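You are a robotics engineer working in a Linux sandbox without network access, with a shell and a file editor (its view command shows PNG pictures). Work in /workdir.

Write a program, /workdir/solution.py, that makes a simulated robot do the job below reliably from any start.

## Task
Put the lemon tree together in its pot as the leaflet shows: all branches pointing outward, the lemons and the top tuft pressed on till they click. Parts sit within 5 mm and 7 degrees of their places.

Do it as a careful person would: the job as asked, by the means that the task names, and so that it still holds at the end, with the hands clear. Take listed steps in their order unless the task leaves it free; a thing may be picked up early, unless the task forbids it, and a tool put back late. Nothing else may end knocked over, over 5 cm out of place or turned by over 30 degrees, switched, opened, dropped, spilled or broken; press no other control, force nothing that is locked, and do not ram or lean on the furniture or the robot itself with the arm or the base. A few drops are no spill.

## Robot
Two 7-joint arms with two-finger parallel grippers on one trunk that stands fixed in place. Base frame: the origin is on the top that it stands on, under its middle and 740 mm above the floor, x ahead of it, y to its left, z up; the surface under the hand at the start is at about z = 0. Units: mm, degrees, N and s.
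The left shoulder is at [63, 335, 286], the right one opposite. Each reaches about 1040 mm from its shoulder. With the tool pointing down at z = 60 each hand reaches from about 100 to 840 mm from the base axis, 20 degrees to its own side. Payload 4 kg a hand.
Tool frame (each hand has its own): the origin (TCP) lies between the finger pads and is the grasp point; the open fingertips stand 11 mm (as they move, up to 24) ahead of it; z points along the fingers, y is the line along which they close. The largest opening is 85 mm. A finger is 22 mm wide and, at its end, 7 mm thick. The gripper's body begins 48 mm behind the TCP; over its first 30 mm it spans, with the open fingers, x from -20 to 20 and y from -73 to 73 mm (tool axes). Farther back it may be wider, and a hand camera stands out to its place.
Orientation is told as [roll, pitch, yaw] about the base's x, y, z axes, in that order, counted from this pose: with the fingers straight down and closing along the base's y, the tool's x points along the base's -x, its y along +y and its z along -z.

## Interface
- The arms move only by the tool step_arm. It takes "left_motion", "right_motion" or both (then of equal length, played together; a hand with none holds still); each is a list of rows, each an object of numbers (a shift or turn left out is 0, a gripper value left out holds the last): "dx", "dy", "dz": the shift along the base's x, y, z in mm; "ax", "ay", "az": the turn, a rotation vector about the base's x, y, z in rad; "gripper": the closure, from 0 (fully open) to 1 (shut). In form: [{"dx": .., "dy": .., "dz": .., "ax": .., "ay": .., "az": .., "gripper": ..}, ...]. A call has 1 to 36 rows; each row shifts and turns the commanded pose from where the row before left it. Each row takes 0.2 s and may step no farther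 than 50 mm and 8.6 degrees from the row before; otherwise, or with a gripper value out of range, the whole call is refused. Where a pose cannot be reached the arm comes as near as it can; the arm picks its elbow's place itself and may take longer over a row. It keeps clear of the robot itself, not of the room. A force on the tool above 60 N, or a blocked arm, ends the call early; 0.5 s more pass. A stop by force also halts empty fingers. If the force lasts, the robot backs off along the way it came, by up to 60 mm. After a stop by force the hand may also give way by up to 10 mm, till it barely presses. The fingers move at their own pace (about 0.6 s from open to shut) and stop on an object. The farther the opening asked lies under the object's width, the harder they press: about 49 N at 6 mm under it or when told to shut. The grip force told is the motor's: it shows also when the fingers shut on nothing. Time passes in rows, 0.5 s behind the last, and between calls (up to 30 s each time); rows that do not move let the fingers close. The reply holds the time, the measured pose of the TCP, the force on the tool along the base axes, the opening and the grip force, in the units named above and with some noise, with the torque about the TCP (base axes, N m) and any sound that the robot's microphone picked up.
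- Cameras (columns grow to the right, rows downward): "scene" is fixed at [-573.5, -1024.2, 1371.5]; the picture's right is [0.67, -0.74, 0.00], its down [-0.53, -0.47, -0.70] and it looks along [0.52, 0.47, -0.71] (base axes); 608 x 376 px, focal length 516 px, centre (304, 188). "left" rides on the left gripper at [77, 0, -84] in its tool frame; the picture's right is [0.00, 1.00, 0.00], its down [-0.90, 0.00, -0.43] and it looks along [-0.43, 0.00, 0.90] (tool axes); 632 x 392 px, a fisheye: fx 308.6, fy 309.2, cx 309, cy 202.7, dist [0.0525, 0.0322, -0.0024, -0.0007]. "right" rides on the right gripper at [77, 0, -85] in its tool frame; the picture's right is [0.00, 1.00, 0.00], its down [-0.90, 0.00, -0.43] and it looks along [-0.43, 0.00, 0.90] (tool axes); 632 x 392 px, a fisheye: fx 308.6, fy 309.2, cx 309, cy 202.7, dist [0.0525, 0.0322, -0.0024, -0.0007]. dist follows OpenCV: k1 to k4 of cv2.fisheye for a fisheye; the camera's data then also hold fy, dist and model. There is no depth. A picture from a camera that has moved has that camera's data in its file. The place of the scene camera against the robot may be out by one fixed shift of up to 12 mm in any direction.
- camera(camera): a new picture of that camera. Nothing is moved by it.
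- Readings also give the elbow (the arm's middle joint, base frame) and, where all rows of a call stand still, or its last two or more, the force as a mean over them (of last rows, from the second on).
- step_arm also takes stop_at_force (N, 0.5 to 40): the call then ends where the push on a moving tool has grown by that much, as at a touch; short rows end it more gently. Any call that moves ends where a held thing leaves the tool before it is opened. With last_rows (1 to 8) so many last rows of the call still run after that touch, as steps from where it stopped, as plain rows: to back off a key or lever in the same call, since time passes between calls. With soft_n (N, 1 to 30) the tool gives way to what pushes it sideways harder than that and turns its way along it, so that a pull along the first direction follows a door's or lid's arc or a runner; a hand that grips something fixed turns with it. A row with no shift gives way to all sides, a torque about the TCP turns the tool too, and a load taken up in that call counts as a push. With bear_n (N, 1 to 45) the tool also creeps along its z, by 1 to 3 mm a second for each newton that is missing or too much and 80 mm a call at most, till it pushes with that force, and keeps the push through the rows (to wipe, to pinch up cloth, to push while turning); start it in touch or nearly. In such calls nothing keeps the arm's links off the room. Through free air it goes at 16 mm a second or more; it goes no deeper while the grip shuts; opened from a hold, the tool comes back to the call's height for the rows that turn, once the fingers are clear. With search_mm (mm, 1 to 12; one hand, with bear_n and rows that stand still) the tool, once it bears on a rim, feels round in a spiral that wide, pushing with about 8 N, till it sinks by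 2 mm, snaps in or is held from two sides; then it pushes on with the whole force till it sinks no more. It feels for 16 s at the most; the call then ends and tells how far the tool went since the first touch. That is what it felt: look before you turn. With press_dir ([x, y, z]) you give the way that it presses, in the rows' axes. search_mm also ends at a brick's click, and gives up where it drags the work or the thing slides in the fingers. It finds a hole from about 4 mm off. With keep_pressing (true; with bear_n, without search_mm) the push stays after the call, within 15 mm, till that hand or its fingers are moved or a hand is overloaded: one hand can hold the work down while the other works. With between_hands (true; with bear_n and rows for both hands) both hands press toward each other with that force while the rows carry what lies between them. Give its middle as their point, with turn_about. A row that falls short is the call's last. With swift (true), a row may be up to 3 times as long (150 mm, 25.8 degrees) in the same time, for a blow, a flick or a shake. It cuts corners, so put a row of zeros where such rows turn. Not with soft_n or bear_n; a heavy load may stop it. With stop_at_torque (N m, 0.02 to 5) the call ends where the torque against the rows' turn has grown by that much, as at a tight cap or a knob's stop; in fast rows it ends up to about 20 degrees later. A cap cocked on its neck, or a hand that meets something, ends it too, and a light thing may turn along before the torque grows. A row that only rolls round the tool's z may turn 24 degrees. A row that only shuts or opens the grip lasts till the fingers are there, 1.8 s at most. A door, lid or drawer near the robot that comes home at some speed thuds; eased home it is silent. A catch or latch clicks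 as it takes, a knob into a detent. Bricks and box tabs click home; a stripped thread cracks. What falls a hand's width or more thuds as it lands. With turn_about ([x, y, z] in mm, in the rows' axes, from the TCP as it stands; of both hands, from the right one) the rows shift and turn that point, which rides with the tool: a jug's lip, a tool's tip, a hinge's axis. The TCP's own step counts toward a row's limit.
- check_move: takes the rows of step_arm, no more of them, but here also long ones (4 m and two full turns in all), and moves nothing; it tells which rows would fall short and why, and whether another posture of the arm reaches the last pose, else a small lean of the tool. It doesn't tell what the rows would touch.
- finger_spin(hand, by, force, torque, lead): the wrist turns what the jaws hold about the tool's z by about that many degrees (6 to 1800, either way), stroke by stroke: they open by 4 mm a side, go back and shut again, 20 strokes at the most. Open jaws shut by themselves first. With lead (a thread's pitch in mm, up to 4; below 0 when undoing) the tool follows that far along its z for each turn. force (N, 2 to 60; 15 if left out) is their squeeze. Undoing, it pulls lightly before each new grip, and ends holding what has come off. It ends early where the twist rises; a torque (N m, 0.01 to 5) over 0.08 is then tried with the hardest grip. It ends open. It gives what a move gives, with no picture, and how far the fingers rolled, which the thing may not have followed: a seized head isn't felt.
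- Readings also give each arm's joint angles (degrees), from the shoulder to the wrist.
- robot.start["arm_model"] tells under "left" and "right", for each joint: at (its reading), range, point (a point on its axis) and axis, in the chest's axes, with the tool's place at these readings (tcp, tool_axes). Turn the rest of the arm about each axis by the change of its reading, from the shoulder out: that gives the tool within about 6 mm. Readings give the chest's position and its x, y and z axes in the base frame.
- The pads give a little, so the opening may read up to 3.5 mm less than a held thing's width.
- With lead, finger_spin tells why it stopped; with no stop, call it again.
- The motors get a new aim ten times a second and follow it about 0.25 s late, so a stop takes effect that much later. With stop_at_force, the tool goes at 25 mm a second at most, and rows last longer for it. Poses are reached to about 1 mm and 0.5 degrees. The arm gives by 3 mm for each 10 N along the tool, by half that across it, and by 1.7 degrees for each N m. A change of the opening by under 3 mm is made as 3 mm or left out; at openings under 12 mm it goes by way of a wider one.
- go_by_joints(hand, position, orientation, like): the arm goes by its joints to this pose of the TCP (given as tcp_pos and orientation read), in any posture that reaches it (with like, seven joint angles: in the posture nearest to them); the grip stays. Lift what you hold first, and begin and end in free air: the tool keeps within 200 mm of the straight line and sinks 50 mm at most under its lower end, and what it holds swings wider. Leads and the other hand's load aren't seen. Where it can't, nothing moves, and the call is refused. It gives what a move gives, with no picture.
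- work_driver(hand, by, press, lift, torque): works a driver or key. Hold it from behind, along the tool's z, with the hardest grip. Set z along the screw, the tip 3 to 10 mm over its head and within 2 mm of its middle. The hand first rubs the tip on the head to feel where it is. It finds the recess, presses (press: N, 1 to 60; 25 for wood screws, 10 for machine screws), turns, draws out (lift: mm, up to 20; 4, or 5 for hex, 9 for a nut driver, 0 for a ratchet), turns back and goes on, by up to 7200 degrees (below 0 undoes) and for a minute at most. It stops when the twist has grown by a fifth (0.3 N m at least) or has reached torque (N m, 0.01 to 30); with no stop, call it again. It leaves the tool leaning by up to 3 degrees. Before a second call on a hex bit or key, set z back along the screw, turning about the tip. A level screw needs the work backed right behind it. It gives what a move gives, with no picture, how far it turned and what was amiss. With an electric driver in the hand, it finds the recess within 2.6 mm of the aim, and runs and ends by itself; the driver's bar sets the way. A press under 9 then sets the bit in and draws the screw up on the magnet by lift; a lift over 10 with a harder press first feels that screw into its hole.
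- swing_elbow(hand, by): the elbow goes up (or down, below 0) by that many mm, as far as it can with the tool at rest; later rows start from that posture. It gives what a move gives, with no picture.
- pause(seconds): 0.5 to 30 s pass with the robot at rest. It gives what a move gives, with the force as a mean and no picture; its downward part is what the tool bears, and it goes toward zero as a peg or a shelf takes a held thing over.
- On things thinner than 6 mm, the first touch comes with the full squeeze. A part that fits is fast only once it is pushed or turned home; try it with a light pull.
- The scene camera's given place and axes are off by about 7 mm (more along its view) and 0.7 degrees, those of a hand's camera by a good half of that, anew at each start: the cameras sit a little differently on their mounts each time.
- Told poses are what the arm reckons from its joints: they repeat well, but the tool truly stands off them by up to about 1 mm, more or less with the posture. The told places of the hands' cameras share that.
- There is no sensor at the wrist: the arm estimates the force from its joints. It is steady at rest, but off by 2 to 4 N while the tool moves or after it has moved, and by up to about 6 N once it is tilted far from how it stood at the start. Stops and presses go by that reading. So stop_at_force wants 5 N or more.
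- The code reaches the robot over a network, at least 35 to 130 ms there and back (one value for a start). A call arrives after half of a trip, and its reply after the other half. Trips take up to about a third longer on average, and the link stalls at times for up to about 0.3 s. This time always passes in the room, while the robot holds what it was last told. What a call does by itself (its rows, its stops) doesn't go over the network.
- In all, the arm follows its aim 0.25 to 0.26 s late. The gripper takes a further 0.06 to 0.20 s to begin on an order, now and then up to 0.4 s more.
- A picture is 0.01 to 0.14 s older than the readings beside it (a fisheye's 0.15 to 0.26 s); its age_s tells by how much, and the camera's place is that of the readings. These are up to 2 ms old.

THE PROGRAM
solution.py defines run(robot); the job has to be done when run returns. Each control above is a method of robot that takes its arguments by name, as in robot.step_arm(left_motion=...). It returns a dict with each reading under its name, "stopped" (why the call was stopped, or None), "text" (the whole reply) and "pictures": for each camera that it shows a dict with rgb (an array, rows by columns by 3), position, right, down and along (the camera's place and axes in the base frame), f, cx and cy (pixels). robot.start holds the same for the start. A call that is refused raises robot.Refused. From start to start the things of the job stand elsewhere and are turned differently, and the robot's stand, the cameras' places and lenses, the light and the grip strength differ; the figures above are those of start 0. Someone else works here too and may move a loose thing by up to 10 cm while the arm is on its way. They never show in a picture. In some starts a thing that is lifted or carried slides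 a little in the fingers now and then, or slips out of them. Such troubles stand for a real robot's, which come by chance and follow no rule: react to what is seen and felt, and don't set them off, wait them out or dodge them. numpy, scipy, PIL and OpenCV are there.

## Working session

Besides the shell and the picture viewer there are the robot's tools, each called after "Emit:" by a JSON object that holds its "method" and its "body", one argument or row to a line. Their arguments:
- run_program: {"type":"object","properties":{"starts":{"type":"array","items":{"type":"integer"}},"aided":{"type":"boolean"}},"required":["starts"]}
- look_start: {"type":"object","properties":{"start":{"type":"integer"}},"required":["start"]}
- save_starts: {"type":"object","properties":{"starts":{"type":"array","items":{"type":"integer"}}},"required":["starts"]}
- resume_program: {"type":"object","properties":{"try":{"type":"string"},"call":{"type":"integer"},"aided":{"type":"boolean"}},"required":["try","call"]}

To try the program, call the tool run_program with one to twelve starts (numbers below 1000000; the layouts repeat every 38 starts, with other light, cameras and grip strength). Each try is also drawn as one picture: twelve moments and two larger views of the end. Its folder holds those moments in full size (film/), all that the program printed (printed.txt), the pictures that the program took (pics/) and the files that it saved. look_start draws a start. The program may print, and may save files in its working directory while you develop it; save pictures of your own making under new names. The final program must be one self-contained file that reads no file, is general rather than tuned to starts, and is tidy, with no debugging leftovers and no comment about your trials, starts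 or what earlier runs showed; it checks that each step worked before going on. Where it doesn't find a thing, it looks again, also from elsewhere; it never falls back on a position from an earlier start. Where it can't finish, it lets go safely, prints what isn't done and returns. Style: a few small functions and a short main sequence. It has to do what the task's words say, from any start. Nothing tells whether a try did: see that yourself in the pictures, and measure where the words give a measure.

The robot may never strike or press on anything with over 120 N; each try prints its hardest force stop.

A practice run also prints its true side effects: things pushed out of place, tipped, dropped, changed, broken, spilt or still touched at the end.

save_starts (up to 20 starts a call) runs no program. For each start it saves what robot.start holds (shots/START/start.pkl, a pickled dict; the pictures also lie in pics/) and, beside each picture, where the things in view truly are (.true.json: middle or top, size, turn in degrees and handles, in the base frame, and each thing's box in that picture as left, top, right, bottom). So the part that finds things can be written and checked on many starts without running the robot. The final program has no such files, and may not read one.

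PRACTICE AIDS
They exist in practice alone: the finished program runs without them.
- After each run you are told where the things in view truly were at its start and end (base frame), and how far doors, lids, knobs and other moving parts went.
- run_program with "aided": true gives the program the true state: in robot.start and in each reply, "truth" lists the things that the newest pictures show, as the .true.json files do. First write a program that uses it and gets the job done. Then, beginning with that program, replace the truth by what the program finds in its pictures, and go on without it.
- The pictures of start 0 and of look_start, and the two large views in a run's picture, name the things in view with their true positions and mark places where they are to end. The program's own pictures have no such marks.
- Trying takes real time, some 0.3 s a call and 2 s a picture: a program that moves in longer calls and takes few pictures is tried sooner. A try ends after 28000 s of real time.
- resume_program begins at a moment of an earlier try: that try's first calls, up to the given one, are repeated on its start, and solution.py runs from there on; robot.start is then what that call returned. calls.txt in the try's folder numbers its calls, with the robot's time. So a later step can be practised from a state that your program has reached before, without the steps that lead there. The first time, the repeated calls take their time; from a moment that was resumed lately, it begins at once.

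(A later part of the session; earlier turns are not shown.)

```bash
cd /workdir && cat src/s70_act.py src/s75_mount.py
```

```text
from s65_plan import *


# ---------------------------------------------------------------- picking up, passing on, putting down

LEMON_ROLLS = shift(28.5 * Z) @ np.r_[turn(X, [0, 90, 180, 270]), turn(Y, [90, 270])] @ shift(-28.5 * Z)


def marks(cell, thing):
    return apply(thing.placed(cell.tools()), scattered(thing.shape.points, 8))


def both_views(cell):
    return [take(cell, hand) for hand in HANDS]


def watch(cell, hand, points, shots):
    """These pictures and, if the other hand can get there, one of the points from a new side."""
    with contextlib.suppress(NoWay):
        return shots + [look(cell, [other(hand)], points, 165, across_from(shots, points.mean(0), 30))]
    return shots


def measure(cell, part, shots):
    """Fits a loose part to these pictures, of which the last has to show it there."""
    fit(shots, {part: loose_play(part)}, cell.things)
    need = 0.5 if part.kind == "lemon" else 0.66
    if agreement(shots[-1:], part, cell.things)[0] < need or crosses(part, cell.things):
        part.lost = True
        raise Setback(f"the {part.kind} is not where it was")


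def inspect(cell, part):
    """Measures a loose part from several sides; a trunk's turn shows only at its sockets; a lemon's ends look alike."""
    trunk, rolled = "trunk" in part.kind, part.kind == "lemon" and not part.pinned
    shots = [look(cell, HANDS, marks(cell, part), 175, near_to(part.frame[:3, 2] + Z, 20))] if trunk else []
    shots = look_around(cell, marks(cell, part), 175, 4 if rolled else 2 - len(shots), shots)
    for _ in range(2 if rolled else 0):
        best_fit(shots, part, cell.things, part.frame @ LEMON_ROLLS, play(5, 20), 8)
    measure(cell, part, shots)
    if trunk:
        best_fit(shots, part, cell.things, part.frame @ turn(Z, np.arange(-45, 45, 15)), play(1, 6), 3)
    return shots


def held_play(part):
    """How far a held part may be off; a lemon's outline tells little of its tilt, so that is hardly changed."""
    return play(1.5, 0.25 if part.kind == "lemon" else 4)


def slides(cell, part, shots):
    """Of the poses to which a held part may have swung or slid between the pads, the few that best match in colour."""
    angles, x, z = map(np.ravel, np.meshgrid(np.arange(-100, 101, 5), np.arange(-12, 13, 4), np.arange(-12, 17, 4)))
    frames = shift(np.c_[x, 0 * x, z + 14]) @ turn(Y, angles) @ shift(-14 * Z) @ part.frame
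    rows, scores = thin_out(part.shape.points, 5), 0
    rows = rows[part.shape.colours[rows] < DARK]
    for shot in shots[-3:]:
        pixels, dist = shot.project(apply(shot.tools[part.hand] @ squeeze(part.kind) @ frames, part.shape.points[rows]))
        seen = visible(shot, pixels, dist, depth_map(shot, set(cell.things) - {part}), 3)
        scores += ((shot.cell_maps[(part.shape.colours[rows], *cells_of(shot, pixels))] - 0.5) * seen).sum(1)
    best = np.r_[np.argmax(np.where(angles, -np.inf, scores)), np.argsort(-scores)[:300]]
    return distinct(part.kind, frames[best], part.shape.points.mean(0), 6, 0.2)[:9]


def find_in_hand(cell, part, shots, slid=True):
    """Fits a held part, which may have rolled flat between the pads or slid along them; tells how well it agrees."""
    frames = [part.frame]
    if part.kind in UPRIGHT:
        axes = np.r_[part.frame[:3, :3].T, -part.frame[:3, :3].T]
        frames.append(nudged(part.frame, np.r_[0, 0, 0, np.cross(axes[np.argmax(axes[:, 1])], Y)], 10 * Z))
    if slid:
        frames += list(slides(cell, part, shots))
    best_fit(shots, part, cell.things, frames, held_play(part), 6, 0.12 if part.kind == "lemon" else 0.04)
    return agreement(shots, part, cell.things)[0]


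def check_hold(cell, hand, shots):
    """Finds how a part lies in the hand that has just taken it; in doubt, the other hand looks at it from the side."""
    part = cell.held(hand)
    expected = part.frame
    if find_in_hand(cell, part, shots, slid=False) < 0.72 or apart(expected, part.frame)[1] > 5:
        find_in_hand(cell, part, watch(cell, hand, marks(cell, part), shots))


def see_held(cell, part, shots):
    """Finds the held part in these pictures, or one more; it has to be about where the next move was planned for."""
    planned = part.frame
    if find_in_hand(cell, part, shots) < 0.55:
        shots = watch(cell, part.hand, marks(cell, part), shots)
        if find_in_hand(cell, part, shots) < 0.5:
            raise Setback(f"the {part.kind} does not show between the fingers")
    if sum(apart(planned, part.frame)) > 20:
        raise Setback(f"the {part.kind} has slid in the fingers")
    return shots


def withdraw(cell, hand, width, rise=15):
    """Opens the hand a little and draws it back from what it had between its fingers."""
    cell.grip(hand, width + OPENING)
    tool = cell.tool(hand)
    cell.glide(hand, tool @ shift(-30 * Z), 5, stop_at_force=10)
    cell.glide(hand, shift(rise * Z) @ tool @ shift(-55 * Z), 10)


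def close_on(cell, pick):
    """Brings the open hand from where it waits on to the part and shuts it."""
    part, hand = pick.part, pick.hand
    gripping = part.placed(cell.tools()) @ pick.grasp
    cell.settle(hand, gripping @ shift(-30 * Z), 15)
    cell.settle(hand, gripping, 5, stop_at_force=10)
    there = apart(cell.tool(hand), gripping)[0] < 3
    if there:
        cell.grip(hand, 0)
    if not (there and -4.5 < cell.width(hand) - pick.width < 2.5):
        withdraw(cell, hand, pick.width, 0 if part.hand else 15)
        raise Setback(f"the fingers did not get round the {part.kind}")
    part.frame, part.hand = inv(cell.tool(hand)) @ part.placed(cell.tools()), hand


def pick_up(cell, pick, shots):
    part, hand = pick.part, pick.hand
    planned = part.frame @ pick.grasp
    cell.tried.append((hand, planned))
    cell.grip(hand, pick.width + OPENING)
    cell.travel(hand, pick.postures)
    measure(cell, part, shots + [take(cell, hand)])
    if sum(apart(planned, part.frame @ pick.grasp)) > 8:
        raise Setback(f"the {part.kind} has shifted")
    part.lay, part.tries = part.frame, 0
    close_on(cell, pick)
    gripping = cell.tool(hand)
    if cell.glide(hand, shift(55 * Z) @ gripping, 5, stop_at_force=25):
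        cell.glide(hand, gripping, 5, stop_at_force=8)
        cell.let_go(hand)
        withdraw(cell, hand, pick.width)
        raise Setback(f"the {part.kind} did not come up")
    part.pinned = False
    check_hold(cell, hand, [take(cell, hand)])


def drag_out(cell, part):
    """Draws a part that cannot be picked up toward open ground; it then has to be found anew."""
    drag = plan_drag(cell, part)
    if not drag:
        raise Setback(f"no way to get at a {part.kind}")
    _, hand, width, path, postures = drag
    cell.grip(hand, width + OPENING)
    cell.travel(hand, postures)
    part.lost = True
    if not cell.settle(hand, path[2], 5, stop_at_force=8):
        cell.grip(hand, width - 6)
        if not cell.glide(hand, path[3], 5, stop_at_force=12):
            cell.glide(hand, path[-2], 5, stop_at_force=12)
    withdraw(cell, hand, width, 0)


def pass_on(cell, hand, takes):
    """Gives the held part to the other hand."""
    postures, pick = meeting(cell, hand, takes)
    part, width = pick.part, cell.width(hand)
    cell.travel(hand, postures)
    cell.grip(pick.hand, pick.width + OPENING)
    cell.follow(pick.hand, pick.postures[0])
    if len(see_held(cell, part, both_views(cell))) > 2:
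        cell.follow(pick.hand, pick.postures[0])
    part.takes.append(pick.grasp)
    if ball_gap(carry(part.frame @ pick.grasp, hand_balls(pick.width + OPENING)), hand_balls(width)) < 1.5:
        raise Setback(f"the hands have no room on the {part.kind}")
    close_on(cell, pick)
    withdraw(cell, hand, width, 0)
    check_hold(cell, pick.hand, both_views(cell))


def ease_off(cell, hand, rest):
    """Takes off what the hand still pushes down with."""
    cell.glide(hand, shift(np.clip((cell.force(hand) - rest)[2] / 2.2, 0, 6) * Z) @ cell.tool(hand))


def put_down(cell, hand):
    """Lays the held part on a free spot of the table."""
    part, width = cell.held(hand), cell.width(hand)
    place = Placing(cell, part, spots(cell, part), 0.3).plan(hand, inv(part.frame), width, 200)
    if not place:
        raise Setback(f"no place to put the {part.kind} down")
    lying = goal_pose(place.goal) @ inv(part.frame)
    cell.tried.append((hand, lying))
    cell.travel(hand, place.postures)
    rest = cell.force(hand)
    cell.glide(hand, shift(-6 * Z) @ lying, 4, stop_at_force=8)
    ease_off(cell, hand, rest)
    cell.let_go(hand)
    withdraw(cell, hand, width)
from s70_act import *


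# ---------------------------------------------------------------- putting a part in its seat

# One step of a press, in the owner's frame; a branch gives way outward and down as it is pressed.
PRESS_STEPS = {"lemon": LEMON_SEAT @ shift((0.7, 0, -3)) @ turn(Y, 0.7) @ inv(LEMON_SEAT), "tuft": shift(-2.5 * Z)}


def off_seat(cell, part, goal):
    """Where the part's foot is, seen from its seat."""
    return inv(goal_pose(goal)) @ (cell.tool(part.hand) if part.hand else np.eye(4)) @ part.foot()


def relate(cell, shots, part, owner, reach=4):
    """Fits a part and its owner to the same pictures; tells how well the part agrees with them."""
    shake = [play(0.1, 0.03) if shot.hand == part.hand else play(1, 0.15) for shot in shots]
    free = {part: held_play(part), owner: play(1.5, (0.3, 0.3, 2) if owner.kind == "pot" else 2)}
    fit(shots, free, cell.things, reach, shake)
    return agreement(shots, part, cell.things)[0]


def follow_tree(cell, shots):
    """Fits the tree as a whole, for it leans a little this way or that as it grows."""
    if cell.seated(*KIT):
        fit(shots, {tuple(cell.seated(*KIT)): play(2, 1.5)}, cell.things, 8)


def aim(cell, hand, goal):
    """Brings the held part from where it waits to right over its seat, by what both hands see."""
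    part = cell.held(hand)
    rim = goal_pose(goal) @ shift((SEATS[part.kind][2] if part.kind in UPRIGHT else 0) * Z)
    points = apply(rim, np.r_[ring(9, 3) + 4 * Z, ring(9, 3) + 16 * Z])
    shots = watch(cell, hand, np.r_[points, part.placed(cell.tools())[None, :3, 3]], [take(cell, hand)])
    follow_tree(cell, shots)
    shots = see_held(cell, part, shots)
    relate(cell, shots, part, goal.owner, 6)
    share, length = agreement(shots, goal.owner, cell.things)
    if share < 0.4 and length > 60:
        cell.all("pot")[0].lost = True
        raise Setback("the pot is not where it was")
    if cell.glide(hand, place_path(part.kind, goal, inv(part.foot()))[1], 5, stop_at_force=8):
        raise Setback(f"the {part.kind} met something on its way")
    shots = watch(cell, hand, points, both_views(cell))
    for _ in range(3):
        if relate(cell, shots, part, goal.owner) < 0.5:
            shots = see_held(cell, part, shots)
        hover = place_path(part.kind, goal, inv(part.foot()))[1]
        if sum(apart(hover @ part.foot(), cell.tool(hand) @ part.foot())) < 2.5:
            break
        cell.glide(hand, hover, 4)
        shots += both_views(cell)


def went_in(cell, part, goal, shots, need):
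    """Whether a part that is still held has clicked, or shows in its seat with so much agreement."""
    sure = relate(cell, shots, part, goal.owner, 6)
    *aside, short = off_seat(cell, part, goal)[:3, 3]
    return part.clicked or (sure > need and np.hypot(*aside) < 3.5 and short < SEATS[part.kind][2] / 2)


def lower(cell, hand, goal):
    """Lowers the held part till it bears, feeling for the way in if it stays short, and sees that it is in."""
    part, seat = cell.held(hand), goal_pose(goal)
    depth = SEATS[part.kind][2]
    for height, pace in ((depth + 3, 4), (depth + 3, 4), (-3, 3)):
        cell.glide(hand, seat @ shift(height * Z) @ inv(part.foot()), pace, stop_at_force=8)
    if off_seat(cell, part, goal)[2, 3] > 2.5:
        cell.rows(hand, [{}] * 3, bear_n=14, search_mm=3, press_dir=(-seat[:3, 2]).tolist())
    shots, before = both_views(cell), part.frame
    if not went_in(cell, part, goal, shots, 0.5):
        part.frame = before
        if not went_in(cell, part, goal, watch(cell, hand, marks(cell, part), shots), 0.35):
            cell.all("pot")[0].lost = part.tries % 3 == 2
            raise Setback(f"the {part.kind} did not go in")


def press(cell, hand, goal, rest):
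    """Pushes the held part on step by step till it clicks, and goes back by the same steps."""
    part, count = cell.held(hand), 0
    step = goal.owner.frame @ PRESS_STEPS[part.kind] @ inv(goal.owner.frame)
    while (not part.clicked and count < 20
           and (cell.force(hand) - rest)[2] < 46 and off_seat(cell, part, goal)[2, 3] > -20):
        cell.glide(hand, step @ cell.tool(hand), 2)
        count += 1
    cell.glide(hand, np.linalg.matrix_power(inv(step), count) @ cell.tool(hand), 5)


def press_home(cell, hand, goal, rest):
    """Presses a lemon or the tuft on; if it does not click, it is let settle and gripped anew."""
    part, width = cell.held(hand), cell.width(hand)
    for _ in range(3):
        press(cell, hand, goal, rest)
        if part.clicked:
            break
        cell.grip(hand, width + 8)
        cell.grip(hand, 0)


def sits(cell, part, shots):
    """Whether these pictures show a part in its seat."""
    follow_tree(cell, shots)
    sure = relate(cell, shots, part, part.seat.owner, 6)
    off = off_seat(cell, part, part.seat)
    return sure > 0.5 and np.linalg.norm(off[:3, 3]) < 4 and off[2, 2] > np.cos(np.radians(7))


def confirm(cell, part, shots):
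    """Sees that a part sits in its seat, with more pictures if these leave a doubt; if not, it is lost."""
    if sits(cell, part, shots):
        return
    part.frame = goal_pose(part.seat)
    if not (part.clicked or sits(cell, part, look_around(cell, marks(cell, part), 190, 2))):
        part.seat, part.lost = None, True
        raise Setback(f"the {part.kind} is not in its seat")


def mount(cell, hand, place):
    """Carries the held part to its seat, puts it in and lets go."""
    part, width, goal = cell.held(hand), cell.width(hand), place.goal
    cell.tried.append((hand, goal_pose(goal) @ inv(part.frame)))
    if SIDES[hand] * (cell.tool(other(hand)) - goal_pose(goal))[1, 3] > 150:
        # The other arm would be shut in under this one, where it cannot watch.
        with contextlib.suppress(NoWay):
            cell.park(other(hand), place.postures)
    cell.travel(hand, place.postures)
    waiting, cell.ahead[hand] = cell.tool(hand), list(place.postures[1:])
    try:
        aim(cell, hand, goal)
        rest = cell.force(hand)
        lower(cell, hand, goal)
        if part.kind in PRESS_STEPS:
            press_home(cell, hand, goal, rest)
        ease_off(cell, hand, rest)
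    except TROUBLES:
        rise = np.clip(waiting[2, 3] - 12 - cell.tool(hand)[2, 3], 0, 45)
        cell.glide(hand, shift(rise * goal_pose(goal)[:3, 2]) @ cell.tool(hand), 4)
        cell.glide(hand, waiting, 8)
        raise
    finally:
        cell.ahead[hand] = []
    cell.let_go(hand)
    part.frame, part.seat = goal_pose(goal), goal
    withdraw(cell, hand, width)
    confirm(cell, part, both_views(cell))
```

```bash
cd /workdir && cat src/s80_search.py src/s90_main.py; head -30 src/s00_geom.py; ls runs | sed 's/_start/ /' | awk '{a[$1]=a[$1]" "$2} END{for(k in a) print k, a[k]}' | sort
```

```text
from s75_mount import *


# ---------------------------------------------------------------- finding what is lost

def gone(cell, shots, thing):
    """Whether a thing is lost, or these pictures should show it and do not."""
    share, length = agreement(shots, thing, cell.things)
    return thing.lost or (share < 0.35 and length > 200)


def tree_at(cell, frames):
    """The frames of the pot and of all that sits in it, for these poses of the pot."""
    tree = {cell.all("pot")[0]: frames}
    for part in (part for kind in KIT for part in cell.seated(kind)):
        tree[part] = tree[part.seat.owner] @ part.seat.frame
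    return tree


def move_tree(cell, frame):
    for thing, placed in tree_at(cell, frame).items():
        thing.frame = placed


def find_tree(cell, shots):
    """Finds the pot anew, with all that sits in it."""
    pot, tried = cell.all("pot")[0], []
    tree = tuple(tree_at(cell, pot.frame))
    others = [thing for thing in cell.things if thing not in tree]
    place = find_moss(shots, others)
    depths = [open_view(shot, others) for shot in shots]
    evidence = Evidence(shots, depths, place - (180, 180, -50), place + (180, 180, 330))
    places = place + np.stack(np.meshgrid(*2 * [np.arange(-30, 31, 3)], 0), -1).reshape(-1, 1, 3)
    for angle in range(0, 90, 9):
        frames = (shift(places) @ quarter_turns(turn(Z, angle))).reshape(-1, 4, 4)
        scores = sum(evidence.score(thing.shape, poses) for thing, poses in tree_at(cell, frames).items())
        move_tree(cell, frames[np.argmax(scores)])
        fit(shots, {tree: play((5, 5, 0), (0, 0, 8))}, cell.things, 8)
        tried.append((sum(np.prod(agreement(shots, thing, cell.things)) for thing in tree), pot.frame))
    move_tree(cell, max(tried, key=lambda entry: entry[0])[1])
    pot.lost = False


def take_stock(cell, shots, box=None):
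    """Brings what is known of the tree and the loose parts in line with these pictures."""
    for part in [part for part in cell.loose(*KIT) if gone(cell, shots, part)]:
        cell.things.remove(part)
    if any(gone(cell, shots, thing) for thing in cell.all("pot") + cell.seated("thick trunk", "branch")):
        find_tree(cell, shots)
    follow_tree(cell, shots)
    kinds = unseen_kinds(cell)
    if kinds:
        fallen_in = [Thing(kind, goal_pose(goal)) for kind in dict.fromkeys(kinds) for goal in seats(cell, kind)]
        cell.things += find_parts(shots, cell.things, kinds, cell.rng, box, fallen_in)


def stand_back(cell, hand, thing):
    """Lifts a hand straight up from where a thing was lost, as far as there is room; a laden hand is then parked."""
    path = shift(np.outer(np.arange(10, 101, 10), Z)) @ cell.tool(hand)
    clear = np.minimum.accumulate(cell.space(hand, [thing]).gap(carry(path, cell.load(hand)))) > 3
    if clear[0] and np.linalg.norm(path[0, :3, 3] - thing.middle()) < 350:
        cell.glide(hand, path[clear][-1], 10, stop_at_force=15)
    if cell.held(hand):
        cell.park(hand)


def search_round(cell, place):
    """Looks all round a place on the table and, if the tree is near, on that too."""
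    low, high = table_of(cell.things)
    middle = np.clip(place, low + 80, high - 80) * (1, 1, 0)
    top = 200 if cell.seated(*KIT) and np.linalg.norm(middle - cell.all("pot")[0].frame[:3, 3]) < 200 else 30
    points = middle + np.r_[ring(100, 6) + 30 * Z, ring(80, 3) + top * Z]
    with contextlib.suppress(NoWay):
        shots = look_around(cell, points, 290, 4, hands=cell.free_hands())
        take_stock(cell, shots, (middle - (170, 170, 0), middle + (170, 170, top + 105)))


def search_table(cell):
    """Looks all over the table again, from other sides than before, and for what is still missing on the tree."""
    shots = overview(cell, cell.all("leaflet")[0], 0.35)
    if any(gone(cell, shots, rack) for rack in cell.all("rack")):
        cell.things = [thing for thing in cell.things if thing.kind != "rack"]
        cell.things += find_racks(shots, cell.things)
    take_stock(cell, shots)
    if unseen_kinds(cell):
        search_round(cell, cell.all("pot")[0].middle())


def search_for(cell, thing):
    """Looks for a lost thing where it was and, if that does not do, everywhere."""
    for hand in HANDS:
        with contextlib.suppress(NoWay):
            stand_back(cell, hand, thing)
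    search_round(cell, thing.middle())
    if unseen_kinds(cell) or any(thing.lost for thing in cell.things):
        search_table(cell)
from s80_search import *


# ---------------------------------------------------------------- the job

PATIENCE = 30
VAIN_SEARCHES = 5


def shut_in(cell):
    """The loose parts that the hands could hardly get at once the branches and the lemons are on."""
    known, pot = cell.things, cell.all("pot")[0]
    near = [part for part in cell.loose(*KIT) if not part.pinned and np.linalg.norm(part.middle() - pot.middle()) < 270]

    def costs():
        return [pick.cost if pick else np.inf for pick in (pick_for_spot(cell, [part], 2.5) for part in near)]

    before, cell.things = costs(), list(known)
    for kind in ["branch"] * 4 + ["lemon"] * 4:
        part = Thing(kind, None)
        part.seat = seats(cell, kind)[0]
        part.frame = goal_pose(part.seat)
        cell.things.append(part)
    after, cell.things = costs(), known
    return [part for part, now, later in zip(near, before, after) if later >= now + 3]


def fetch(cell, kind):
    """Picks up a part of this kind or, where that has to come first, one that is to be moved aside."""
    parts = cell.loose(kind)
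    neighbours = [thing for thing in cell.loose(*KIT) if thing.kind != kind and not thing.pinned
                  and any(np.linalg.norm(thing.middle() - part.middle()) < 130 for part in parts)]
    stuck = shut_in(cell) if kind == "branch" and not cell.seated(kind) else []
    ways = (pick_for_spot, stuck), (pick_for_seat, parts), (pick_for_spot, parts), (pick_for_spot, neighbours)
    for planner, candidates in ways:
        for need in (2.5, 0.3) if candidates else ():
            pick = planner(cell, candidates, need)
            if pick:
                shots = inspect(cell, pick.part)
                pick = planner(cell, [pick.part], need) or planner(cell, [pick.part], 0.3)
            if pick:
                return pick_up(cell, pick, shots)
    drag_out(cell, parts[cell.rng.integers(len(parts))])


def carry_on(cell, hand, kind):
    """Takes the held part a step further: into its seat, into the other hand or, failing that, back on the table."""
    part = cell.held(hand)
    grasp, width = inv(part.frame), cell.width(hand)
    part.tries += 1
    if part.kind == kind and part.tries <= 6:
        placing = Placing(cell, part, seats(cell, kind), 0.3)
        place = placing.plan(hand, grasp, width)
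        direct = place and place.cost < PASS_COST + 3
        takes = [] if direct else list(itertools.islice(Passing(placing).options(hand, grasp, width, part.takes), 6))
        if takes and not (place and place.cost < takes[0].cost):
            return pass_on(cell, hand, takes)
        if place:
            return mount(cell, hand, place)
    put_down(cell, hand)


def add_part(cell, kind):
    """Works, through any setbacks, till one more part of this kind is on the tree."""
    before, setbacks, searches = len(cell.seated(kind)), 0, 0
    for _ in range(PATIENCE):
        lost, holding = [thing for thing in cell.things if thing.lost], list(filter(cell.held, HANDS))
        try:
            if lost:
                search_for(cell, lost[0])
            elif holding:
                carry_on(cell, holding[0], kind)
            elif setbacks >= 3 or not cell.loose(kind):
                setbacks = 0
                search_table(cell)
                searches = 0 if cell.loose(kind) else searches + 1
            else:
                fetch(cell, kind)
        except TROUBLES as trouble:
            print(f"Trying again: {trouble}.")
            setbacks += 1
        if len(cell.seated(kind)) > before:
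            return
        if searches == VAIN_SEARCHES:
            raise Setback(f"a {kind} is nowhere to be seen")
    raise Setback(f"a {kind} could not be put on")


def check_tree(cell):
    """Looks at the finished tree from three sides, and puts back a sprig that has come out."""
    points = np.array([part.middle() for part in cell.seated(*KIT)])
    shots = look_around(cell, points, 300, 3)
    follow_tree(cell, shots)
    for part in cell.seated(*KIT):
        fit(shots, {part: play(2, 2)}, cell.things, 4)
        if gone(cell, shots, part):
            part.seat, part.lost = None, True
    if all(part.kind == "sprig" for part in cell.things if part.lost):
        for _ in range(KIT["sprig"] - len(cell.seated("sprig"))):
            add_part(cell, "sprig")


def begin(cell):
    for _ in range(3):
        try:
            return get_to_know(cell)
        except TROUBLES as trouble:
            print(f"Looking again: {trouble}.")
    raise Setback("the pot and the racks were not found")


def finish(cell):
    """Lays down what a hand still holds, takes both hands clear and tells what is not done."""
    for hand in 3 * list(HANDS):
        with contextlib.suppress(*TROUBLES):
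            if cell.held(hand):
                put_down(cell, hand)
    for hand in HANDS:
        with contextlib.suppress(*TROUBLES):
            cell.park(hand)
    missing = {kind: count - len(cell.seated(kind)) for kind, count in KIT.items()}
    undone = [f"{count} x {kind} not on" for kind, count in missing.items() if count]
    undone += [f"a {part.kind} did not click" for part in cell.seated(*PRESS_STEPS) if not part.clicked]
    print("Not done: " + ", ".join(undone) + "." if undone else "The tree is put together.")


def run(robot):
    cell = Cell(robot)
    try:
        begin(cell)
        if unseen_kinds(cell):
            search_table(cell)
        for kind, count in KIT.items():
            for _ in range(count):
                add_part(cell, kind)
        check_tree(cell)
    except TROUBLES as trouble:
        print(f"Stopping: {trouble}.")
    finish(cell)
import collections
import contextlib
import functools
import itertools

import cv2
import numpy as np
from scipy import ndimage
from scipy.spatial import cKDTree
from scipy.spatial.transform import Rotation

HANDS = ("left", "right")
SIDES = {"left": 1, "right": -1}
X, Y, Z = np.eye(3)
DOWN = np.diag([-1.0, 1.0, -1.0])


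class Setback(Exception):
    """A step did not work; it may be tried again."""


class NoWay(Setback):
    """An arm cannot get to a posture."""


# Pictures that show too little can also leave a computation without data.
TROUBLES = (Setback, ValueError, IndexError)


# ---------------------------------------------------------------- poses (4 x 4, mm)
002  0
003  0
004  0
005  1 11 13 15 18 19 2 3 4 6 7 9
006  0 11 7 9
007  0 11 7 9
008  0 11 7 9
009  0 7 9
010  0
011  0 11 13 2 6 9
012  13 39 4 41 43 6 8 83
013  12 15 17 19 47 48 52 56 6 92
014  38 40 45 49 54 77 79 81 90 94
015  38 40 45 49 54 77 79 81 90 94
016  38 40 45 49 54 77 79 81 90 94
017  115 119 124 128
018  20 21 22 23 24 25 26 27 28 29
019  29
020  29
021  29
```

Emit:
{"method": "run_program", "body": {
  "starts": [30,31,32,33,34,35,36,37,143,133],
  "aided": false
}}

```text
start 30: the program ran to its end; ended at 1935 s after 1057 calls; force stops 0; side effects: none; picture: runs/022_start30/film.png
truly, at the start (base frame, mm): painted pot middle [484.0, 222.0, 40.0], turned -88.0 degrees; thick trunk middle [539.0, 89.0, 17.0], turned -177.0 degrees; thin trunk middle [676.0, -159.0, 21.0], turned 120.0 degrees; long branch middle [177.0, 65.0, 20.0], turned -155.0 degrees; blossom sprig middle [123.0, -150.0, 20.0], turned -11.0 degrees; long branch middle [211.0, 230.0, 20.0], turned 177.0 degrees; blossom sprig middle [239.0, -273.0, 20.0], turned -110.0 degrees; long branch middle [321.0, 573.0, 20.0], turned 120.0 degrees; blossom sprig middle [339.0, 61.0, 20.0], turned -8.0 degrees; long branch middle [509.0, 543.0, 37.0], turned 90.0 degrees; blossom sprig middle [709.0, -257.0, 20.0], turned 169.0 degrees; imitation lemon middle [251.0, 390.0, 61.0], turned -90.0 degrees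; imitation lemon middle [337.0, 390.0, 61.0], turned -90.0 degrees; imitation lemon middle [423.0, 390.0, 61.0], turned -90.0 degrees; imitation lemon middle [509.0, 390.0, 61.0], turned -90.0 degrees; leaf tuft middle [577.0, -46.0, 72.0], turned -82.0 degrees
truly, at the end (base frame, mm): painted pot middle [484.0, 222.0, 40.0], turned -88.0 degrees; thick trunk middle [484.0, 222.0, 96.0], turned -178.0 degrees; thin trunk middle [484.0, 222.0, 198.0], turned -178.0 degrees; long branch middle [482.0, 298.0, 159.0], turned 92.0 degrees; blossom sprig middle [441.0, 263.0, 235.0], turned 137.0 degrees; long branch middle [486.0, 147.0, 159.0], turned -88.0 degrees; blossom sprig middle [528.0, 181.0, 235.0], turned -43.0 degrees; long branch middle [560.0, 225.0, 159.0], turned 2.0 degrees; blossom sprig middle [443.0, 179.0, 235.0], turned -133.0 degrees; long branch middle [408.0, 220.0, 159.0], turned -178.0 degrees; blossom sprig middle [525.0, 265.0, 235.0], turned 47.0 degrees; imitation lemon middle [487.0, 134.0, 205.0], turned 104.0 degrees; imitation lemon middle [396.0, 219.0, 205.0], turned -49.0 degrees; imitation lemon middle [572.0, 225.0, 205.0], turned -3.0 degrees; imitation lemon middle [481.0, 311.0, 205.0], turned 38.0 degrees; leaf tuft middle [489.0, 220.0, 292.0], turned 153.0 degrees
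The tree is put together.

start 31: the program ran to its end; ended at 2247 s after 1213 calls; force stops 0; side effects: none; picture: runs/022_start31/film.png
truly, at the start (base frame, mm): painted pot middle [214.0, 175.0, 40.0], turned 8.0 degrees; thick trunk middle [485.0, 199.0, 17.0], turned -113.0 degrees; thin trunk middle [414.0, 100.0, 21.0], turned 12.0 degrees; long branch middle [189.0, 585.0, 20.0], turned 143.0 degrees; blossom sprig middle [166.0, -246.0, 20.0], turned 97.0 degrees; long branch middle [334.0, 534.0, 37.0], turned 91.0 degrees; blossom sprig middle [140.0, 18.0, 20.0], turned 160.0 degrees; long branch middle [420.0, 536.0, 37.0], turned 91.0 degrees; blossom sprig middle [306.0, -275.0, 20.0], turned 167.0 degrees; long branch middle [506.0, 538.0, 37.0], turned 91.0 degrees; blossom sprig middle [671.0, -181.0, 20.0], turned -40.0 degrees; imitation lemon middle [251.0, 380.0, 61.0], turned -89.0 degrees; imitation lemon middle [337.0, 382.0, 61.0], turned -89.0 degrees; imitation lemon middle [423.0, 383.0, 61.0], turned -89.0 degrees; imitation lemon middle [509.0, 385.0, 61.0], turned -89.0 degrees; leaf tuft middle [508.0, -34.0, 72.0], turned -92.0 degrees
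truly, at the end (base frame, mm): painted pot middle [214.0, 175.0, 40.0], turned 8.0 degrees; thick trunk middle [214.0, 175.0, 96.0], turned 98.0 degrees; thin trunk middle [214.0, 175.0, 198.0], turned 98.0 degrees; long branch middle [224.0, 100.0, 159.0], turned -82.0 degrees; blossom sprig middle [261.0, 139.0, 235.0], turned -37.0 degrees; long branch middle [139.0, 165.0, 159.0], turned -172.0 degrees; blossom sprig middle [178.0, 128.0, 235.0], turned -127.0 degrees; long branch middle [203.0, 250.0, 159.0], turned 98.0 degrees; blossom sprig middle [250.0, 223.0, 235.0], turned 53.0 degrees; long branch middle [289.0, 186.0, 159.0], turned 8.0 degrees; blossom sprig middle [166.0, 212.0, 235.0], turned 143.0 degrees; imitation lemon middle [202.0, 263.0, 205.0], turned -108.0 degrees; imitation lemon middle [126.0, 163.0, 205.0], turned 60.0 degrees; imitation lemon middle [301.0, 187.0, 205.0], turned 83.0 degrees; imitation lemon middle [226.0, 88.0, 205.0], turned 114.0 degrees; leaf tuft middle [219.0, 176.0, 292.0], turned -172.0 degrees
Trying again: the branch has slid in the fingers.
Trying again: no room to park the left arm.
Trying again: no room to park the left arm.
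Trying again: no room to park the left arm.
Trying again: no room to park the left arm.
Trying again: no room to park the left arm.
Trying again: no room to park the left arm.
Trying again: no room to park the left arm.
The tree is put together.

start 32: the program ran to its end; ended at 1893 s after 1056 calls; force stops 0; side effects: none; picture: runs/022_start32/film.png
truly, at the start (base frame, mm): painted pot middle [436.0, 187.0, 40.0], turned 87.0 degrees; thick trunk middle [192.0, 146.0, 17.0], turned 31.0 degrees; thin trunk middle [558.0, 51.0, 21.0], turned -173.0 degrees; long branch middle [227.0, 269.0, 20.0], turned -7.0 degrees; blossom sprig middle [374.0, 67.0, 27.0], turned -26.0 degrees; long branch middle [250.0, 624.0, 20.0], turned 14.0 degrees; blossom sprig middle [118.0, 12.0, 20.0], turned -92.0 degrees; long branch middle [420.0, 537.0, 37.0], turned 89.0 degrees; blossom sprig middle [446.0, -274.0, 20.0], turned 100.0 degrees; long branch middle [506.0, 535.0, 37.0], turned 89.0 degrees; blossom sprig middle [668.0, -94.0, 20.0], turned 108.0 degrees; imitation lemon middle [245.0, 388.0, 61.0], turned -91.0 degrees; imitation lemon middle [331.0, 386.0, 61.0], turned -91.0 degrees; imitation lemon middle [417.0, 385.0, 61.0], turned -91.0 degrees; imitation lemon middle [503.0, 383.0, 61.0], turned -91.0 degrees; leaf tuft middle [492.0, -32.0, 72.0], turned -86.0 degrees
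truly, at the end (base frame, mm): painted pot middle [436.0, 187.0, 40.0], turned 87.0 degrees; thick trunk middle [436.0, 187.0, 96.0], turned -3.0 degrees; thin trunk middle [436.0, 187.0, 198.0], turned -93.0 degrees; long branch middle [439.0, 262.0, 159.0], turned 87.0 degrees; blossom sprig middle [396.0, 231.0, 235.0], turned 132.0 degrees; long branch middle [432.0, 111.0, 159.0], turned -93.0 degrees; blossom sprig middle [480.0, 227.0, 235.0], turned 42.0 degrees; long branch middle [511.0, 183.0, 159.0], turned -3.0 degrees; blossom sprig middle [476.0, 143.0, 235.0], turned -48.0 degrees; long branch middle [360.0, 190.0, 159.0], turned 177.0 degrees; blossom sprig middle [392.0, 147.0, 235.0], turned -138.0 degrees; imitation lemon middle [524.0, 183.0, 205.0], turned 177.0 degrees; imitation lemon middle [348.0, 191.0, 205.0], turned -98.0 degrees; imitation lemon middle [431.0, 99.0, 205.0], turned -37.0 degrees; imitation lemon middle [440.0, 275.0, 205.0], turned 128.0 degrees; leaf tuft middle [438.0, 182.0, 292.0], turned 116.0 degrees
The tree is put together.

start 33: the program ran to its end; ended at 2238 s after 1212 calls; force stops 0; side effects: none; picture: runs/022_start33/film.png
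truly, at the start (base frame, mm): painted pot middle [374.0, 128.0, 40.0], turned -36.0 degrees; thick trunk middle [266.0, -19.0, 17.0], turned 93.0 degrees; thin trunk middle [162.0, -228.0, 21.0], turned 82.0 degrees; long branch middle [209.0, 488.0, 37.0], turned 89.0 degrees; blossom sprig middle [155.0, 158.0, 20.0], turned -174.0 degrees; long branch middle [573.0, 100.0, 20.0], turned -12.0 degrees; blossom sprig middle [289.0, -278.0, 20.0], turned -77.0 degrees; long branch middle [381.0, 484.0, 37.0], turned 89.0 degrees; blossom sprig middle [423.0, -239.0, 45.0], turned -90.0 degrees; long branch middle [467.0, 482.0, 37.0], turned 89.0 degrees; blossom sprig middle [609.0, -226.0, 20.0], turned 62.0 degrees; imitation lemon middle [206.0, 335.0, 61.0], turned -91.0 degrees; imitation lemon middle [292.0, 333.0, 61.0], turned -91.0 degrees; imitation lemon middle [378.0, 331.0, 61.0], turned -91.0 degrees; imitation lemon middle [464.0, 330.0, 61.0], turned -91.0 degrees; leaf tuft middle [490.0, -95.0, 72.0], turned -90.0 degrees
truly, at the end (base frame, mm): painted pot middle [374.0, 128.0, 40.0], turned -36.0 degrees; thick trunk middle [374.0, 128.0, 96.0], turned -125.0 degrees; thin trunk middle [374.0, 129.0, 198.0], turned 145.0 degrees; long branch middle [436.0, 84.0, 159.0], turned -35.0 degrees; blossom sprig middle [316.0, 118.0, 235.0], turned -170.0 degrees; long branch middle [313.0, 172.0, 159.0], turned 145.0 degrees; blossom sprig middle [365.0, 187.0, 235.0], turned 100.0 degrees; long branch middle [418.0, 190.0, 159.0], turned 55.0 degrees; blossom sprig middle [433.0, 138.0, 235.0], turned 10.0 degrees; long branch middle [331.0, 67.0, 159.0], turned -125.0 degrees; blossom sprig middle [384.0, 70.0, 235.0], turned -80.0 degrees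; imitation lemon middle [303.0, 180.0, 205.0], turned 94.0 degrees; imitation lemon middle [323.0, 57.0, 205.0], turned -142.0 degrees; imitation lemon middle [426.0, 200.0, 205.0], turned -40.0 degrees; imitation lemon middle [446.0, 77.0, 205.0], turned -144.0 degrees; leaf tuft middle [379.0, 125.0, 292.0], turned 145.0 degrees
Trying again: the left arm did not arrive: None.
Trying again: the left arm did not arrive: stopped (left hand): the held thing left the tool; the commanded pose is now the measured one.
Trying again: the tuft is not where it was.
The tree is put together.

start 34: the program ran to its end; ended at 1946 s after 1096 calls; force stops 0; side effects: none; picture: runs/022_start34/film.png
truly, at the start (base frame, mm): painted pot middle [414.0, 92.0, 40.0], turned -9.0 degrees; thick trunk middle [180.0, -369.0, 17.0], turned -176.0 degrees; thin trunk middle [701.0, -150.0, 20.0], turned -176.0 degrees; long branch middle [259.0, 126.0, 20.0], turned -80.0 degrees; blossom sprig middle [215.0, -41.0, 27.0], turned 32.0 degrees; long branch middle [220.0, 509.0, 20.0], turned -178.0 degrees; blossom sprig middle [305.0, -400.0, 20.0], turned 89.0 degrees; long branch middle [400.0, 423.0, 37.0], turned 92.0 degrees; blossom sprig middle [638.0, -306.0, 20.0], turned 14.0 degrees; long branch middle [486.0, 426.0, 37.0], turned 92.0 degrees; blossom sprig middle [681.0, -28.0, 20.0], turned -53.0 degrees; imitation lemon middle [234.0, 264.0, 61.0], turned -88.0 degrees; imitation lemon middle [320.0, 267.0, 61.0], turned -88.0 degrees; imitation lemon middle [406.0, 270.0, 61.0], turned -88.0 degrees; imitation lemon middle [492.0, 273.0, 61.0], turned -88.0 degrees; leaf tuft middle [488.0, -147.0, 72.0], turned -90.0 degrees
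truly, at the end (base frame, mm): painted pot middle [414.0, 92.0, 40.0], turned -9.0 degrees; thick trunk middle [414.0, 92.0, 96.0], turned 171.0 degrees; thin trunk middle [415.0, 92.0, 198.0], turned -9.0 degrees; long branch middle [340.0, 104.0, 159.0], turned 171.0 degrees; blossom sprig middle [463.0, 127.0, 235.0], turned 36.0 degrees; long branch middle [403.0, 17.0, 159.0], turned -99.0 degrees; blossom sprig middle [367.0, 57.0, 235.0], turned -144.0 degrees; long branch middle [426.0, 167.0, 159.0], turned 81.0 degrees; blossom sprig middle [380.0, 140.0, 235.0], turned 126.0 degrees; long branch middle [489.0, 80.0, 159.0], turned -9.0 degrees; blossom sprig middle [450.0, 44.0, 235.0], turned -54.0 degrees; imitation lemon middle [327.0, 106.0, 205.0], turned -74.0 degrees; imitation lemon middle [502.0, 78.0, 205.0], turned 125.0 degrees; imitation lemon middle [428.0, 179.0, 205.0], turned 118.0 degrees; imitation lemon middle [401.0, 5.0, 205.0], turned 62.0 degrees; leaf tuft middle [417.0, 87.0, 292.0], turned 113.0 degrees
Trying again: the lemon slipped out.
The tree is put together.

start 35: the program ran to its end; ended at 1895 s after 998 calls; force stops 0; side effects: none; picture: runs/022_start35/film.png
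truly, at the start (base frame, mm): painted pot middle [451.0, 173.0, 40.0], turned -179.0 degrees; thick trunk middle [180.0, 122.0, 17.0], turned 35.0 degrees; thin trunk middle [511.0, -202.0, 21.0], turned -101.0 degrees; long branch middle [278.0, 256.0, 20.0], turned 90.0 degrees; blossom sprig middle [81.0, -161.0, 20.0], turned -74.0 degrees; long branch middle [101.0, 584.0, 20.0], turned 97.0 degrees; blossom sprig middle [108.0, 165.0, 20.0], turned 136.0 degrees; long branch middle [374.0, 579.0, 37.0], turned 91.0 degrees; blossom sprig middle [216.0, -290.0, 20.0], turned 108.0 degrees; long branch middle [469.0, 617.0, 20.0], turned -90.0 degrees; blossom sprig middle [429.0, -210.0, 20.0], turned -96.0 degrees; imitation lemon middle [204.0, 424.0, 61.0], turned -89.0 degrees; imitation lemon middle [290.0, 425.0, 61.0], turned -89.0 degrees; imitation lemon middle [376.0, 426.0, 61.0], turned -89.0 degrees; imitation lemon middle [462.0, 427.0, 61.0], turned -89.0 degrees; leaf tuft middle [466.0, -7.0, 72.0], turned -85.0 degrees
truly, at the end (base frame, mm): painted pot middle [451.0, 173.0, 40.0], turned -179.0 degrees; thick trunk middle [451.0, 173.0, 96.0], turned 1.0 degrees; thin trunk middle [451.0, 173.0, 198.0], turned 2.0 degrees; long branch middle [376.0, 172.0, 159.0], turned -179.0 degrees; blossom sprig middle [492.0, 217.0, 235.0], turned 47.0 degrees; long branch middle [453.0, 98.0, 159.0], turned -89.0 degrees; blossom sprig middle [495.0, 133.0, 235.0], turned -43.0 degrees; long branch middle [527.0, 175.0, 159.0], turned 1.0 degrees; blossom sprig middle [408.0, 215.0, 235.0], turned 137.0 degrees; long branch middle [449.0, 249.0, 159.0], turned 91.0 degrees; blossom sprig middle [410.0, 130.0, 235.0], turned -133.0 degrees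; imitation lemon middle [539.0, 176.0, 205.0], turned 167.0 degrees; imitation lemon middle [449.0, 262.0, 205.0], turned -39.0 degrees; imitation lemon middle [453.0, 85.0, 205.0], turned -22.0 degrees; imitation lemon middle [363.0, 172.0, 205.0], turned 97.0 degrees; leaf tuft middle [454.0, 178.0, 292.0], turned -118.0 degrees
The tree is put together.

start 36: the program ran to its end; ended at 1926 s after 1024 calls; force stops 0; side effects: none; picture: runs/022_start36/film.png
truly, at the start (base frame, mm): painted pot middle [460.0, 124.0, 40.0], turned -12.0 degrees; thick trunk middle [240.0, -40.0, 17.0], turned 160.0 degrees; thin trunk middle [600.0, -54.0, 21.0], turned 179.0 degrees; long branch middle [258.0, 545.0, 20.0], turned -143.0 degrees; blossom sprig middle [146.0, -219.0, 20.0], turned 10.0 degrees; long branch middle [270.0, 140.0, 20.0], turned -74.0 degrees; blossom sprig middle [294.0, -408.0, 20.0], turned -149.0 degrees; long branch middle [423.0, 443.0, 37.0], turned 90.0 degrees; blossom sprig middle [381.0, -22.0, 20.0], turned -106.0 degrees; long branch middle [509.0, 443.0, 37.0], turned 90.0 degrees; blossom sprig middle [422.0, -417.0, 20.0], turned 69.0 degrees; imitation lemon middle [251.0, 290.0, 61.0], turned -90.0 degrees; imitation lemon middle [337.0, 290.0, 61.0], turned -90.0 degrees; imitation lemon middle [423.0, 290.0, 61.0], turned -90.0 degrees; imitation lemon middle [509.0, 290.0, 61.0], turned -90.0 degrees; leaf tuft middle [525.0, -146.0, 72.0], turned -89.0 degrees
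truly, at the end (base frame, mm): painted pot middle [460.0, 124.0, 40.0], turned -12.0 degrees; thick trunk middle [460.0, 125.0, 96.0], turned 168.0 degrees; thin trunk middle [460.0, 124.0, 198.0], turned 78.0 degrees; long branch middle [445.0, 50.0, 159.0], turned -102.0 degrees; blossom sprig middle [411.0, 92.0, 235.0], turned -147.0 degrees; long branch middle [534.0, 109.0, 159.0], turned -12.0 degrees; blossom sprig middle [494.0, 75.0, 235.0], turned -57.0 degrees; long branch middle [475.0, 199.0, 159.0], turned 78.0 degrees; blossom sprig middle [510.0, 157.0, 235.0], turned 33.0 degrees; long branch middle [386.0, 140.0, 159.0], turned 168.0 degrees; blossom sprig middle [428.0, 174.0, 235.0], turned 123.0 degrees; imitation lemon middle [442.0, 38.0, 205.0], turned 43.0 degrees; imitation lemon middle [547.0, 107.0, 205.0], turned 89.0 degrees; imitation lemon middle [478.0, 211.0, 205.0], turned -32.0 degrees; imitation lemon middle [374.0, 143.0, 205.0], turned 162.0 degrees; leaf tuft middle [457.0, 128.0, 292.0], turned -42.0 degrees
The tree is put together.

start 37: the program ran to its end; ended at 1374 s after 720 calls; force stops 0; side effects: none; picture: runs/022_start37/film.png
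truly, at the start (base frame, mm): painted pot middle [212.0, 289.0, 40.0], turned -96.0 degrees; thick trunk middle [559.0, -83.0, 31.0], turned 61.0 degrees; thin trunk middle [530.0, 177.0, 20.0], turned -72.0 degrees; long branch middle [77.0, 546.0, 20.0], turned 43.0 degrees; blossom sprig middle [118.0, 90.0, 20.0], turned 109.0 degrees; long branch middle [274.0, 677.0, 20.0], turned 42.0 degrees; blossom sprig middle [398.0, 148.0, 20.0], turned 112.0 degrees; long branch middle [423.0, 312.0, 20.0], turned -176.0 degrees; blossom sprig middle [319.0, -225.0, 20.0], turned 125.0 degrees; long branch middle [459.0, 593.0, 37.0], turned 90.0 degrees; blossom sprig middle [137.0, -177.0, 20.0], turned -152.0 degrees; imitation lemon middle [201.0, 440.0, 61.0], turned -90.0 degrees; imitation lemon middle [287.0, 440.0, 61.0], turned -90.0 degrees; imitation lemon middle [373.0, 440.0, 61.0], turned -90.0 degrees; imitation lemon middle [459.0, 440.0, 61.0], turned -90.0 degrees; leaf tuft middle [471.0, 19.0, 72.0], turned -90.0 degrees
truly, at the end (base frame, mm): painted pot middle [212.0, 289.0, 40.0], turned -96.0 degrees; thick trunk middle [213.0, 289.0, 96.0], turned 174.0 degrees; thin trunk middle [530.0, 177.0, 20.0], turned -72.0 degrees; long branch middle [222.0, 364.0, 160.0], turned 84.0 degrees; blossom sprig middle [118.0, 90.0, 20.0], turned 109.0 degrees; long branch middle [555.0, -206.0, 20.0], turned -121.0 degrees; blossom sprig middle [398.0, 148.0, 20.0], turned 112.0 degrees; long branch middle [289.0, 281.0, 158.0], turned -6.0 degrees; blossom sprig middle [319.0, -225.0, 20.0], turned 125.0 degrees; long branch middle [205.0, 214.0, 160.0], turned -96.0 degrees; blossom sprig middle [137.0, -177.0, 20.0], turned -152.0 degrees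; imitation lemon middle [201.0, 440.0, 61.0], turned -90.0 degrees; imitation lemon middle [287.0, 440.0, 61.0], turned -90.0 degrees; imitation lemon middle [373.0, 440.0, 61.0], turned -90.0 degrees; imitation lemon middle [459.0, 440.0, 61.0], turned -90.0 degrees; leaf tuft middle [471.0, 19.0, 72.0], turned -90.0 degrees
Trying again: the pot is not where it was.
Trying again: the left arm did not arrive: None.
Trying again: the left arm did not arrive: None.
Trying again: the left arm did not arrive: None.
Trying again: the left arm did not arrive: None.
Trying again: the left arm did not arrive: None.
Trying again: the left arm did not arrive: None.
Trying again: the left arm did not arrive: None.
Trying again: the left arm did not arrive: None.
Trying again: the left arm did not arrive: None.
Trying again: the left arm did not arrive: None.
Trying again: the right arm did not arrive: None.
Trying again: the right arm did not arrive: None.
Trying again: the right arm did not arrive: None.
Trying again: the right arm did not arrive: None.
Trying again: the right arm did not arrive: None.
Trying again: the right arm did not arrive: None.
Stopping: a branch could not be put on.
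Not done: 1 x branch not on, 4 x lemon not on, 1 x thin trunk not on, 1 x tuft not on, 4 x sprig not on.

start 143: the program ran to its end; ended at 2207 s after 1063 calls; force stops 0; side effects: none; picture: runs/022_start143/film.png
truly, at the start (base frame, mm): painted pot middle [380.0, -192.0, 40.0], turned -172.0 degrees; thick trunk middle [350.0, -682.0, 17.0], turned 65.0 degrees; thin trunk middle [532.0, -221.0, 21.0], turned 158.0 degrees; long branch middle [139.0, 149.0, 20.0], turned 79.0 degrees; blossom sprig middle [64.0, -572.0, 20.0], turned 107.0 degrees; long branch middle [181.0, -144.0, 20.0], turned -68.0 degrees; blossom sprig middle [254.0, -347.0, 20.0], turned 22.0 degrees; long branch middle [312.0, 244.0, 20.0], turned 143.0 degrees; blossom sprig middle [416.0, -332.0, 20.0], turned 168.0 degrees; long branch middle [512.0, 157.0, 37.0], turned 91.0 degrees; blossom sprig middle [545.0, -697.0, 20.0], turned 149.0 degrees; imitation lemon middle [256.0, 1.0, 61.0], turned -89.0 degrees; imitation lemon middle [342.0, 2.0, 61.0], turned -89.0 degrees; imitation lemon middle [428.0, 3.0, 61.0], turned -89.0 degrees; imitation lemon middle [514.0, 4.0, 61.0], turned -89.0 degrees; leaf tuft middle [583.0, -450.0, 72.0], turned -87.0 degrees
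truly, at the end (base frame, mm): painted pot middle [380.0, -192.0, 40.0], turned -172.0 degrees; thick trunk middle [380.0, -192.0, 96.0], turned 8.0 degrees; thin trunk middle [380.0, -192.0, 198.0], turned 98.0 degrees; long branch middle [455.0, -182.0, 159.0], turned 8.0 degrees; blossom sprig middle [333.0, -156.0, 235.0], turned 143.0 degrees; long branch middle [305.0, -202.0, 159.0], turned -172.0 degrees; blossom sprig middle [344.0, -239.0, 235.0], turned -128.0 degrees; long branch middle [390.0, -267.0, 159.0], turned -82.0 degrees; blossom sprig middle [416.0, -145.0, 235.0], turned 53.0 degrees; long branch middle [370.0, -117.0, 159.0], turned 98.0 degrees; blossom sprig middle [427.0, -228.0, 235.0], turned -37.0 degrees; imitation lemon middle [368.0, -105.0, 205.0], turned -34.0 degrees; imitation lemon middle [292.0, -204.0, 205.0], turned 82.0 degrees; imitation lemon middle [391.0, -279.0, 205.0], turned 173.0 degrees; imitation lemon middle [467.0, -180.0, 205.0], turned -126.0 degrees; leaf tuft middle [383.0, -196.0, 292.0], turned 127.0 degrees
Trying again: the tuft is not where it was.
The tree is put together.

start 133: the program ran to its end; ended at 2058 s after 1094 calls; force stops 0; side effects: none; picture: runs/022_start133/film.png
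truly, at the start (base frame, mm): painted pot middle [385.0, 132.0, 40.0], turned 0.0 degrees; thick trunk middle [502.0, 197.0, 17.0], turned 14.0 degrees; thin trunk middle [592.0, -119.0, 21.0], turned 149.0 degrees; long branch middle [134.0, 170.0, 20.0], turned -106.0 degrees; blossom sprig middle [104.0, -188.0, 20.0], turned 5.0 degrees; long branch middle [198.0, 649.0, 20.0], turned 23.0 degrees; blossom sprig middle [285.0, -211.0, 20.0], turned -16.0 degrees; long branch middle [406.0, 483.0, 37.0], turned 99.0 degrees; blossom sprig middle [315.0, 13.0, 18.0], turned -20.0 degrees; long branch middle [491.0, 496.0, 37.0], turned 99.0 degrees; blossom sprig middle [513.0, 58.0, 20.0], turned 21.0 degrees; imitation lemon middle [259.0, 306.0, 61.0], turned -81.0 degrees; imitation lemon middle [344.0, 319.0, 61.0], turned -81.0 degrees; imitation lemon middle [429.0, 332.0, 61.0], turned -81.0 degrees; imitation lemon middle [514.0, 345.0, 61.0], turned -81.0 degrees; leaf tuft middle [490.0, -45.0, 72.0], turned -90.0 degrees
truly, at the end (base frame, mm): painted pot middle [385.0, 132.0, 40.0], turned 0.0 degrees; thick trunk middle [385.0, 132.0, 96.0], turned 1.0 degrees; thin trunk middle [386.0, 133.0, 198.0], turned -179.0 degrees; long branch middle [461.0, 133.0, 159.0], turned 1.0 degrees; blossom sprig middle [344.0, 90.0, 235.0], turned -134.0 degrees; long branch middle [385.0, 208.0, 159.0], turned 91.0 degrees; blossom sprig middle [343.0, 174.0, 235.0], turned 136.0 degrees; long branch middle [310.0, 132.0, 159.0], turned -179.0 degrees; blossom sprig middle [427.0, 175.0, 235.0], turned 46.0 degrees; long branch middle [386.0, 57.0, 159.0], turned -89.0 degrees; blossom sprig middle [428.0, 91.0, 235.0], turned -44.0 degrees; imitation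 lemon middle [385.0, 221.0, 205.0], turned 78.0 degrees; imitation lemon middle [297.0, 131.0, 205.0], turned 77.0 degrees; imitation lemon middle [386.0, 44.0, 205.0], turned -74.0 degrees; imitation lemon middle [474.0, 133.0, 205.0], turned -76.0 degrees; leaf tuft middle [390.0, 135.0, 292.0], turned -150.0 degrees
Trying again: the sprig did not go in.
The tree is put together.
```

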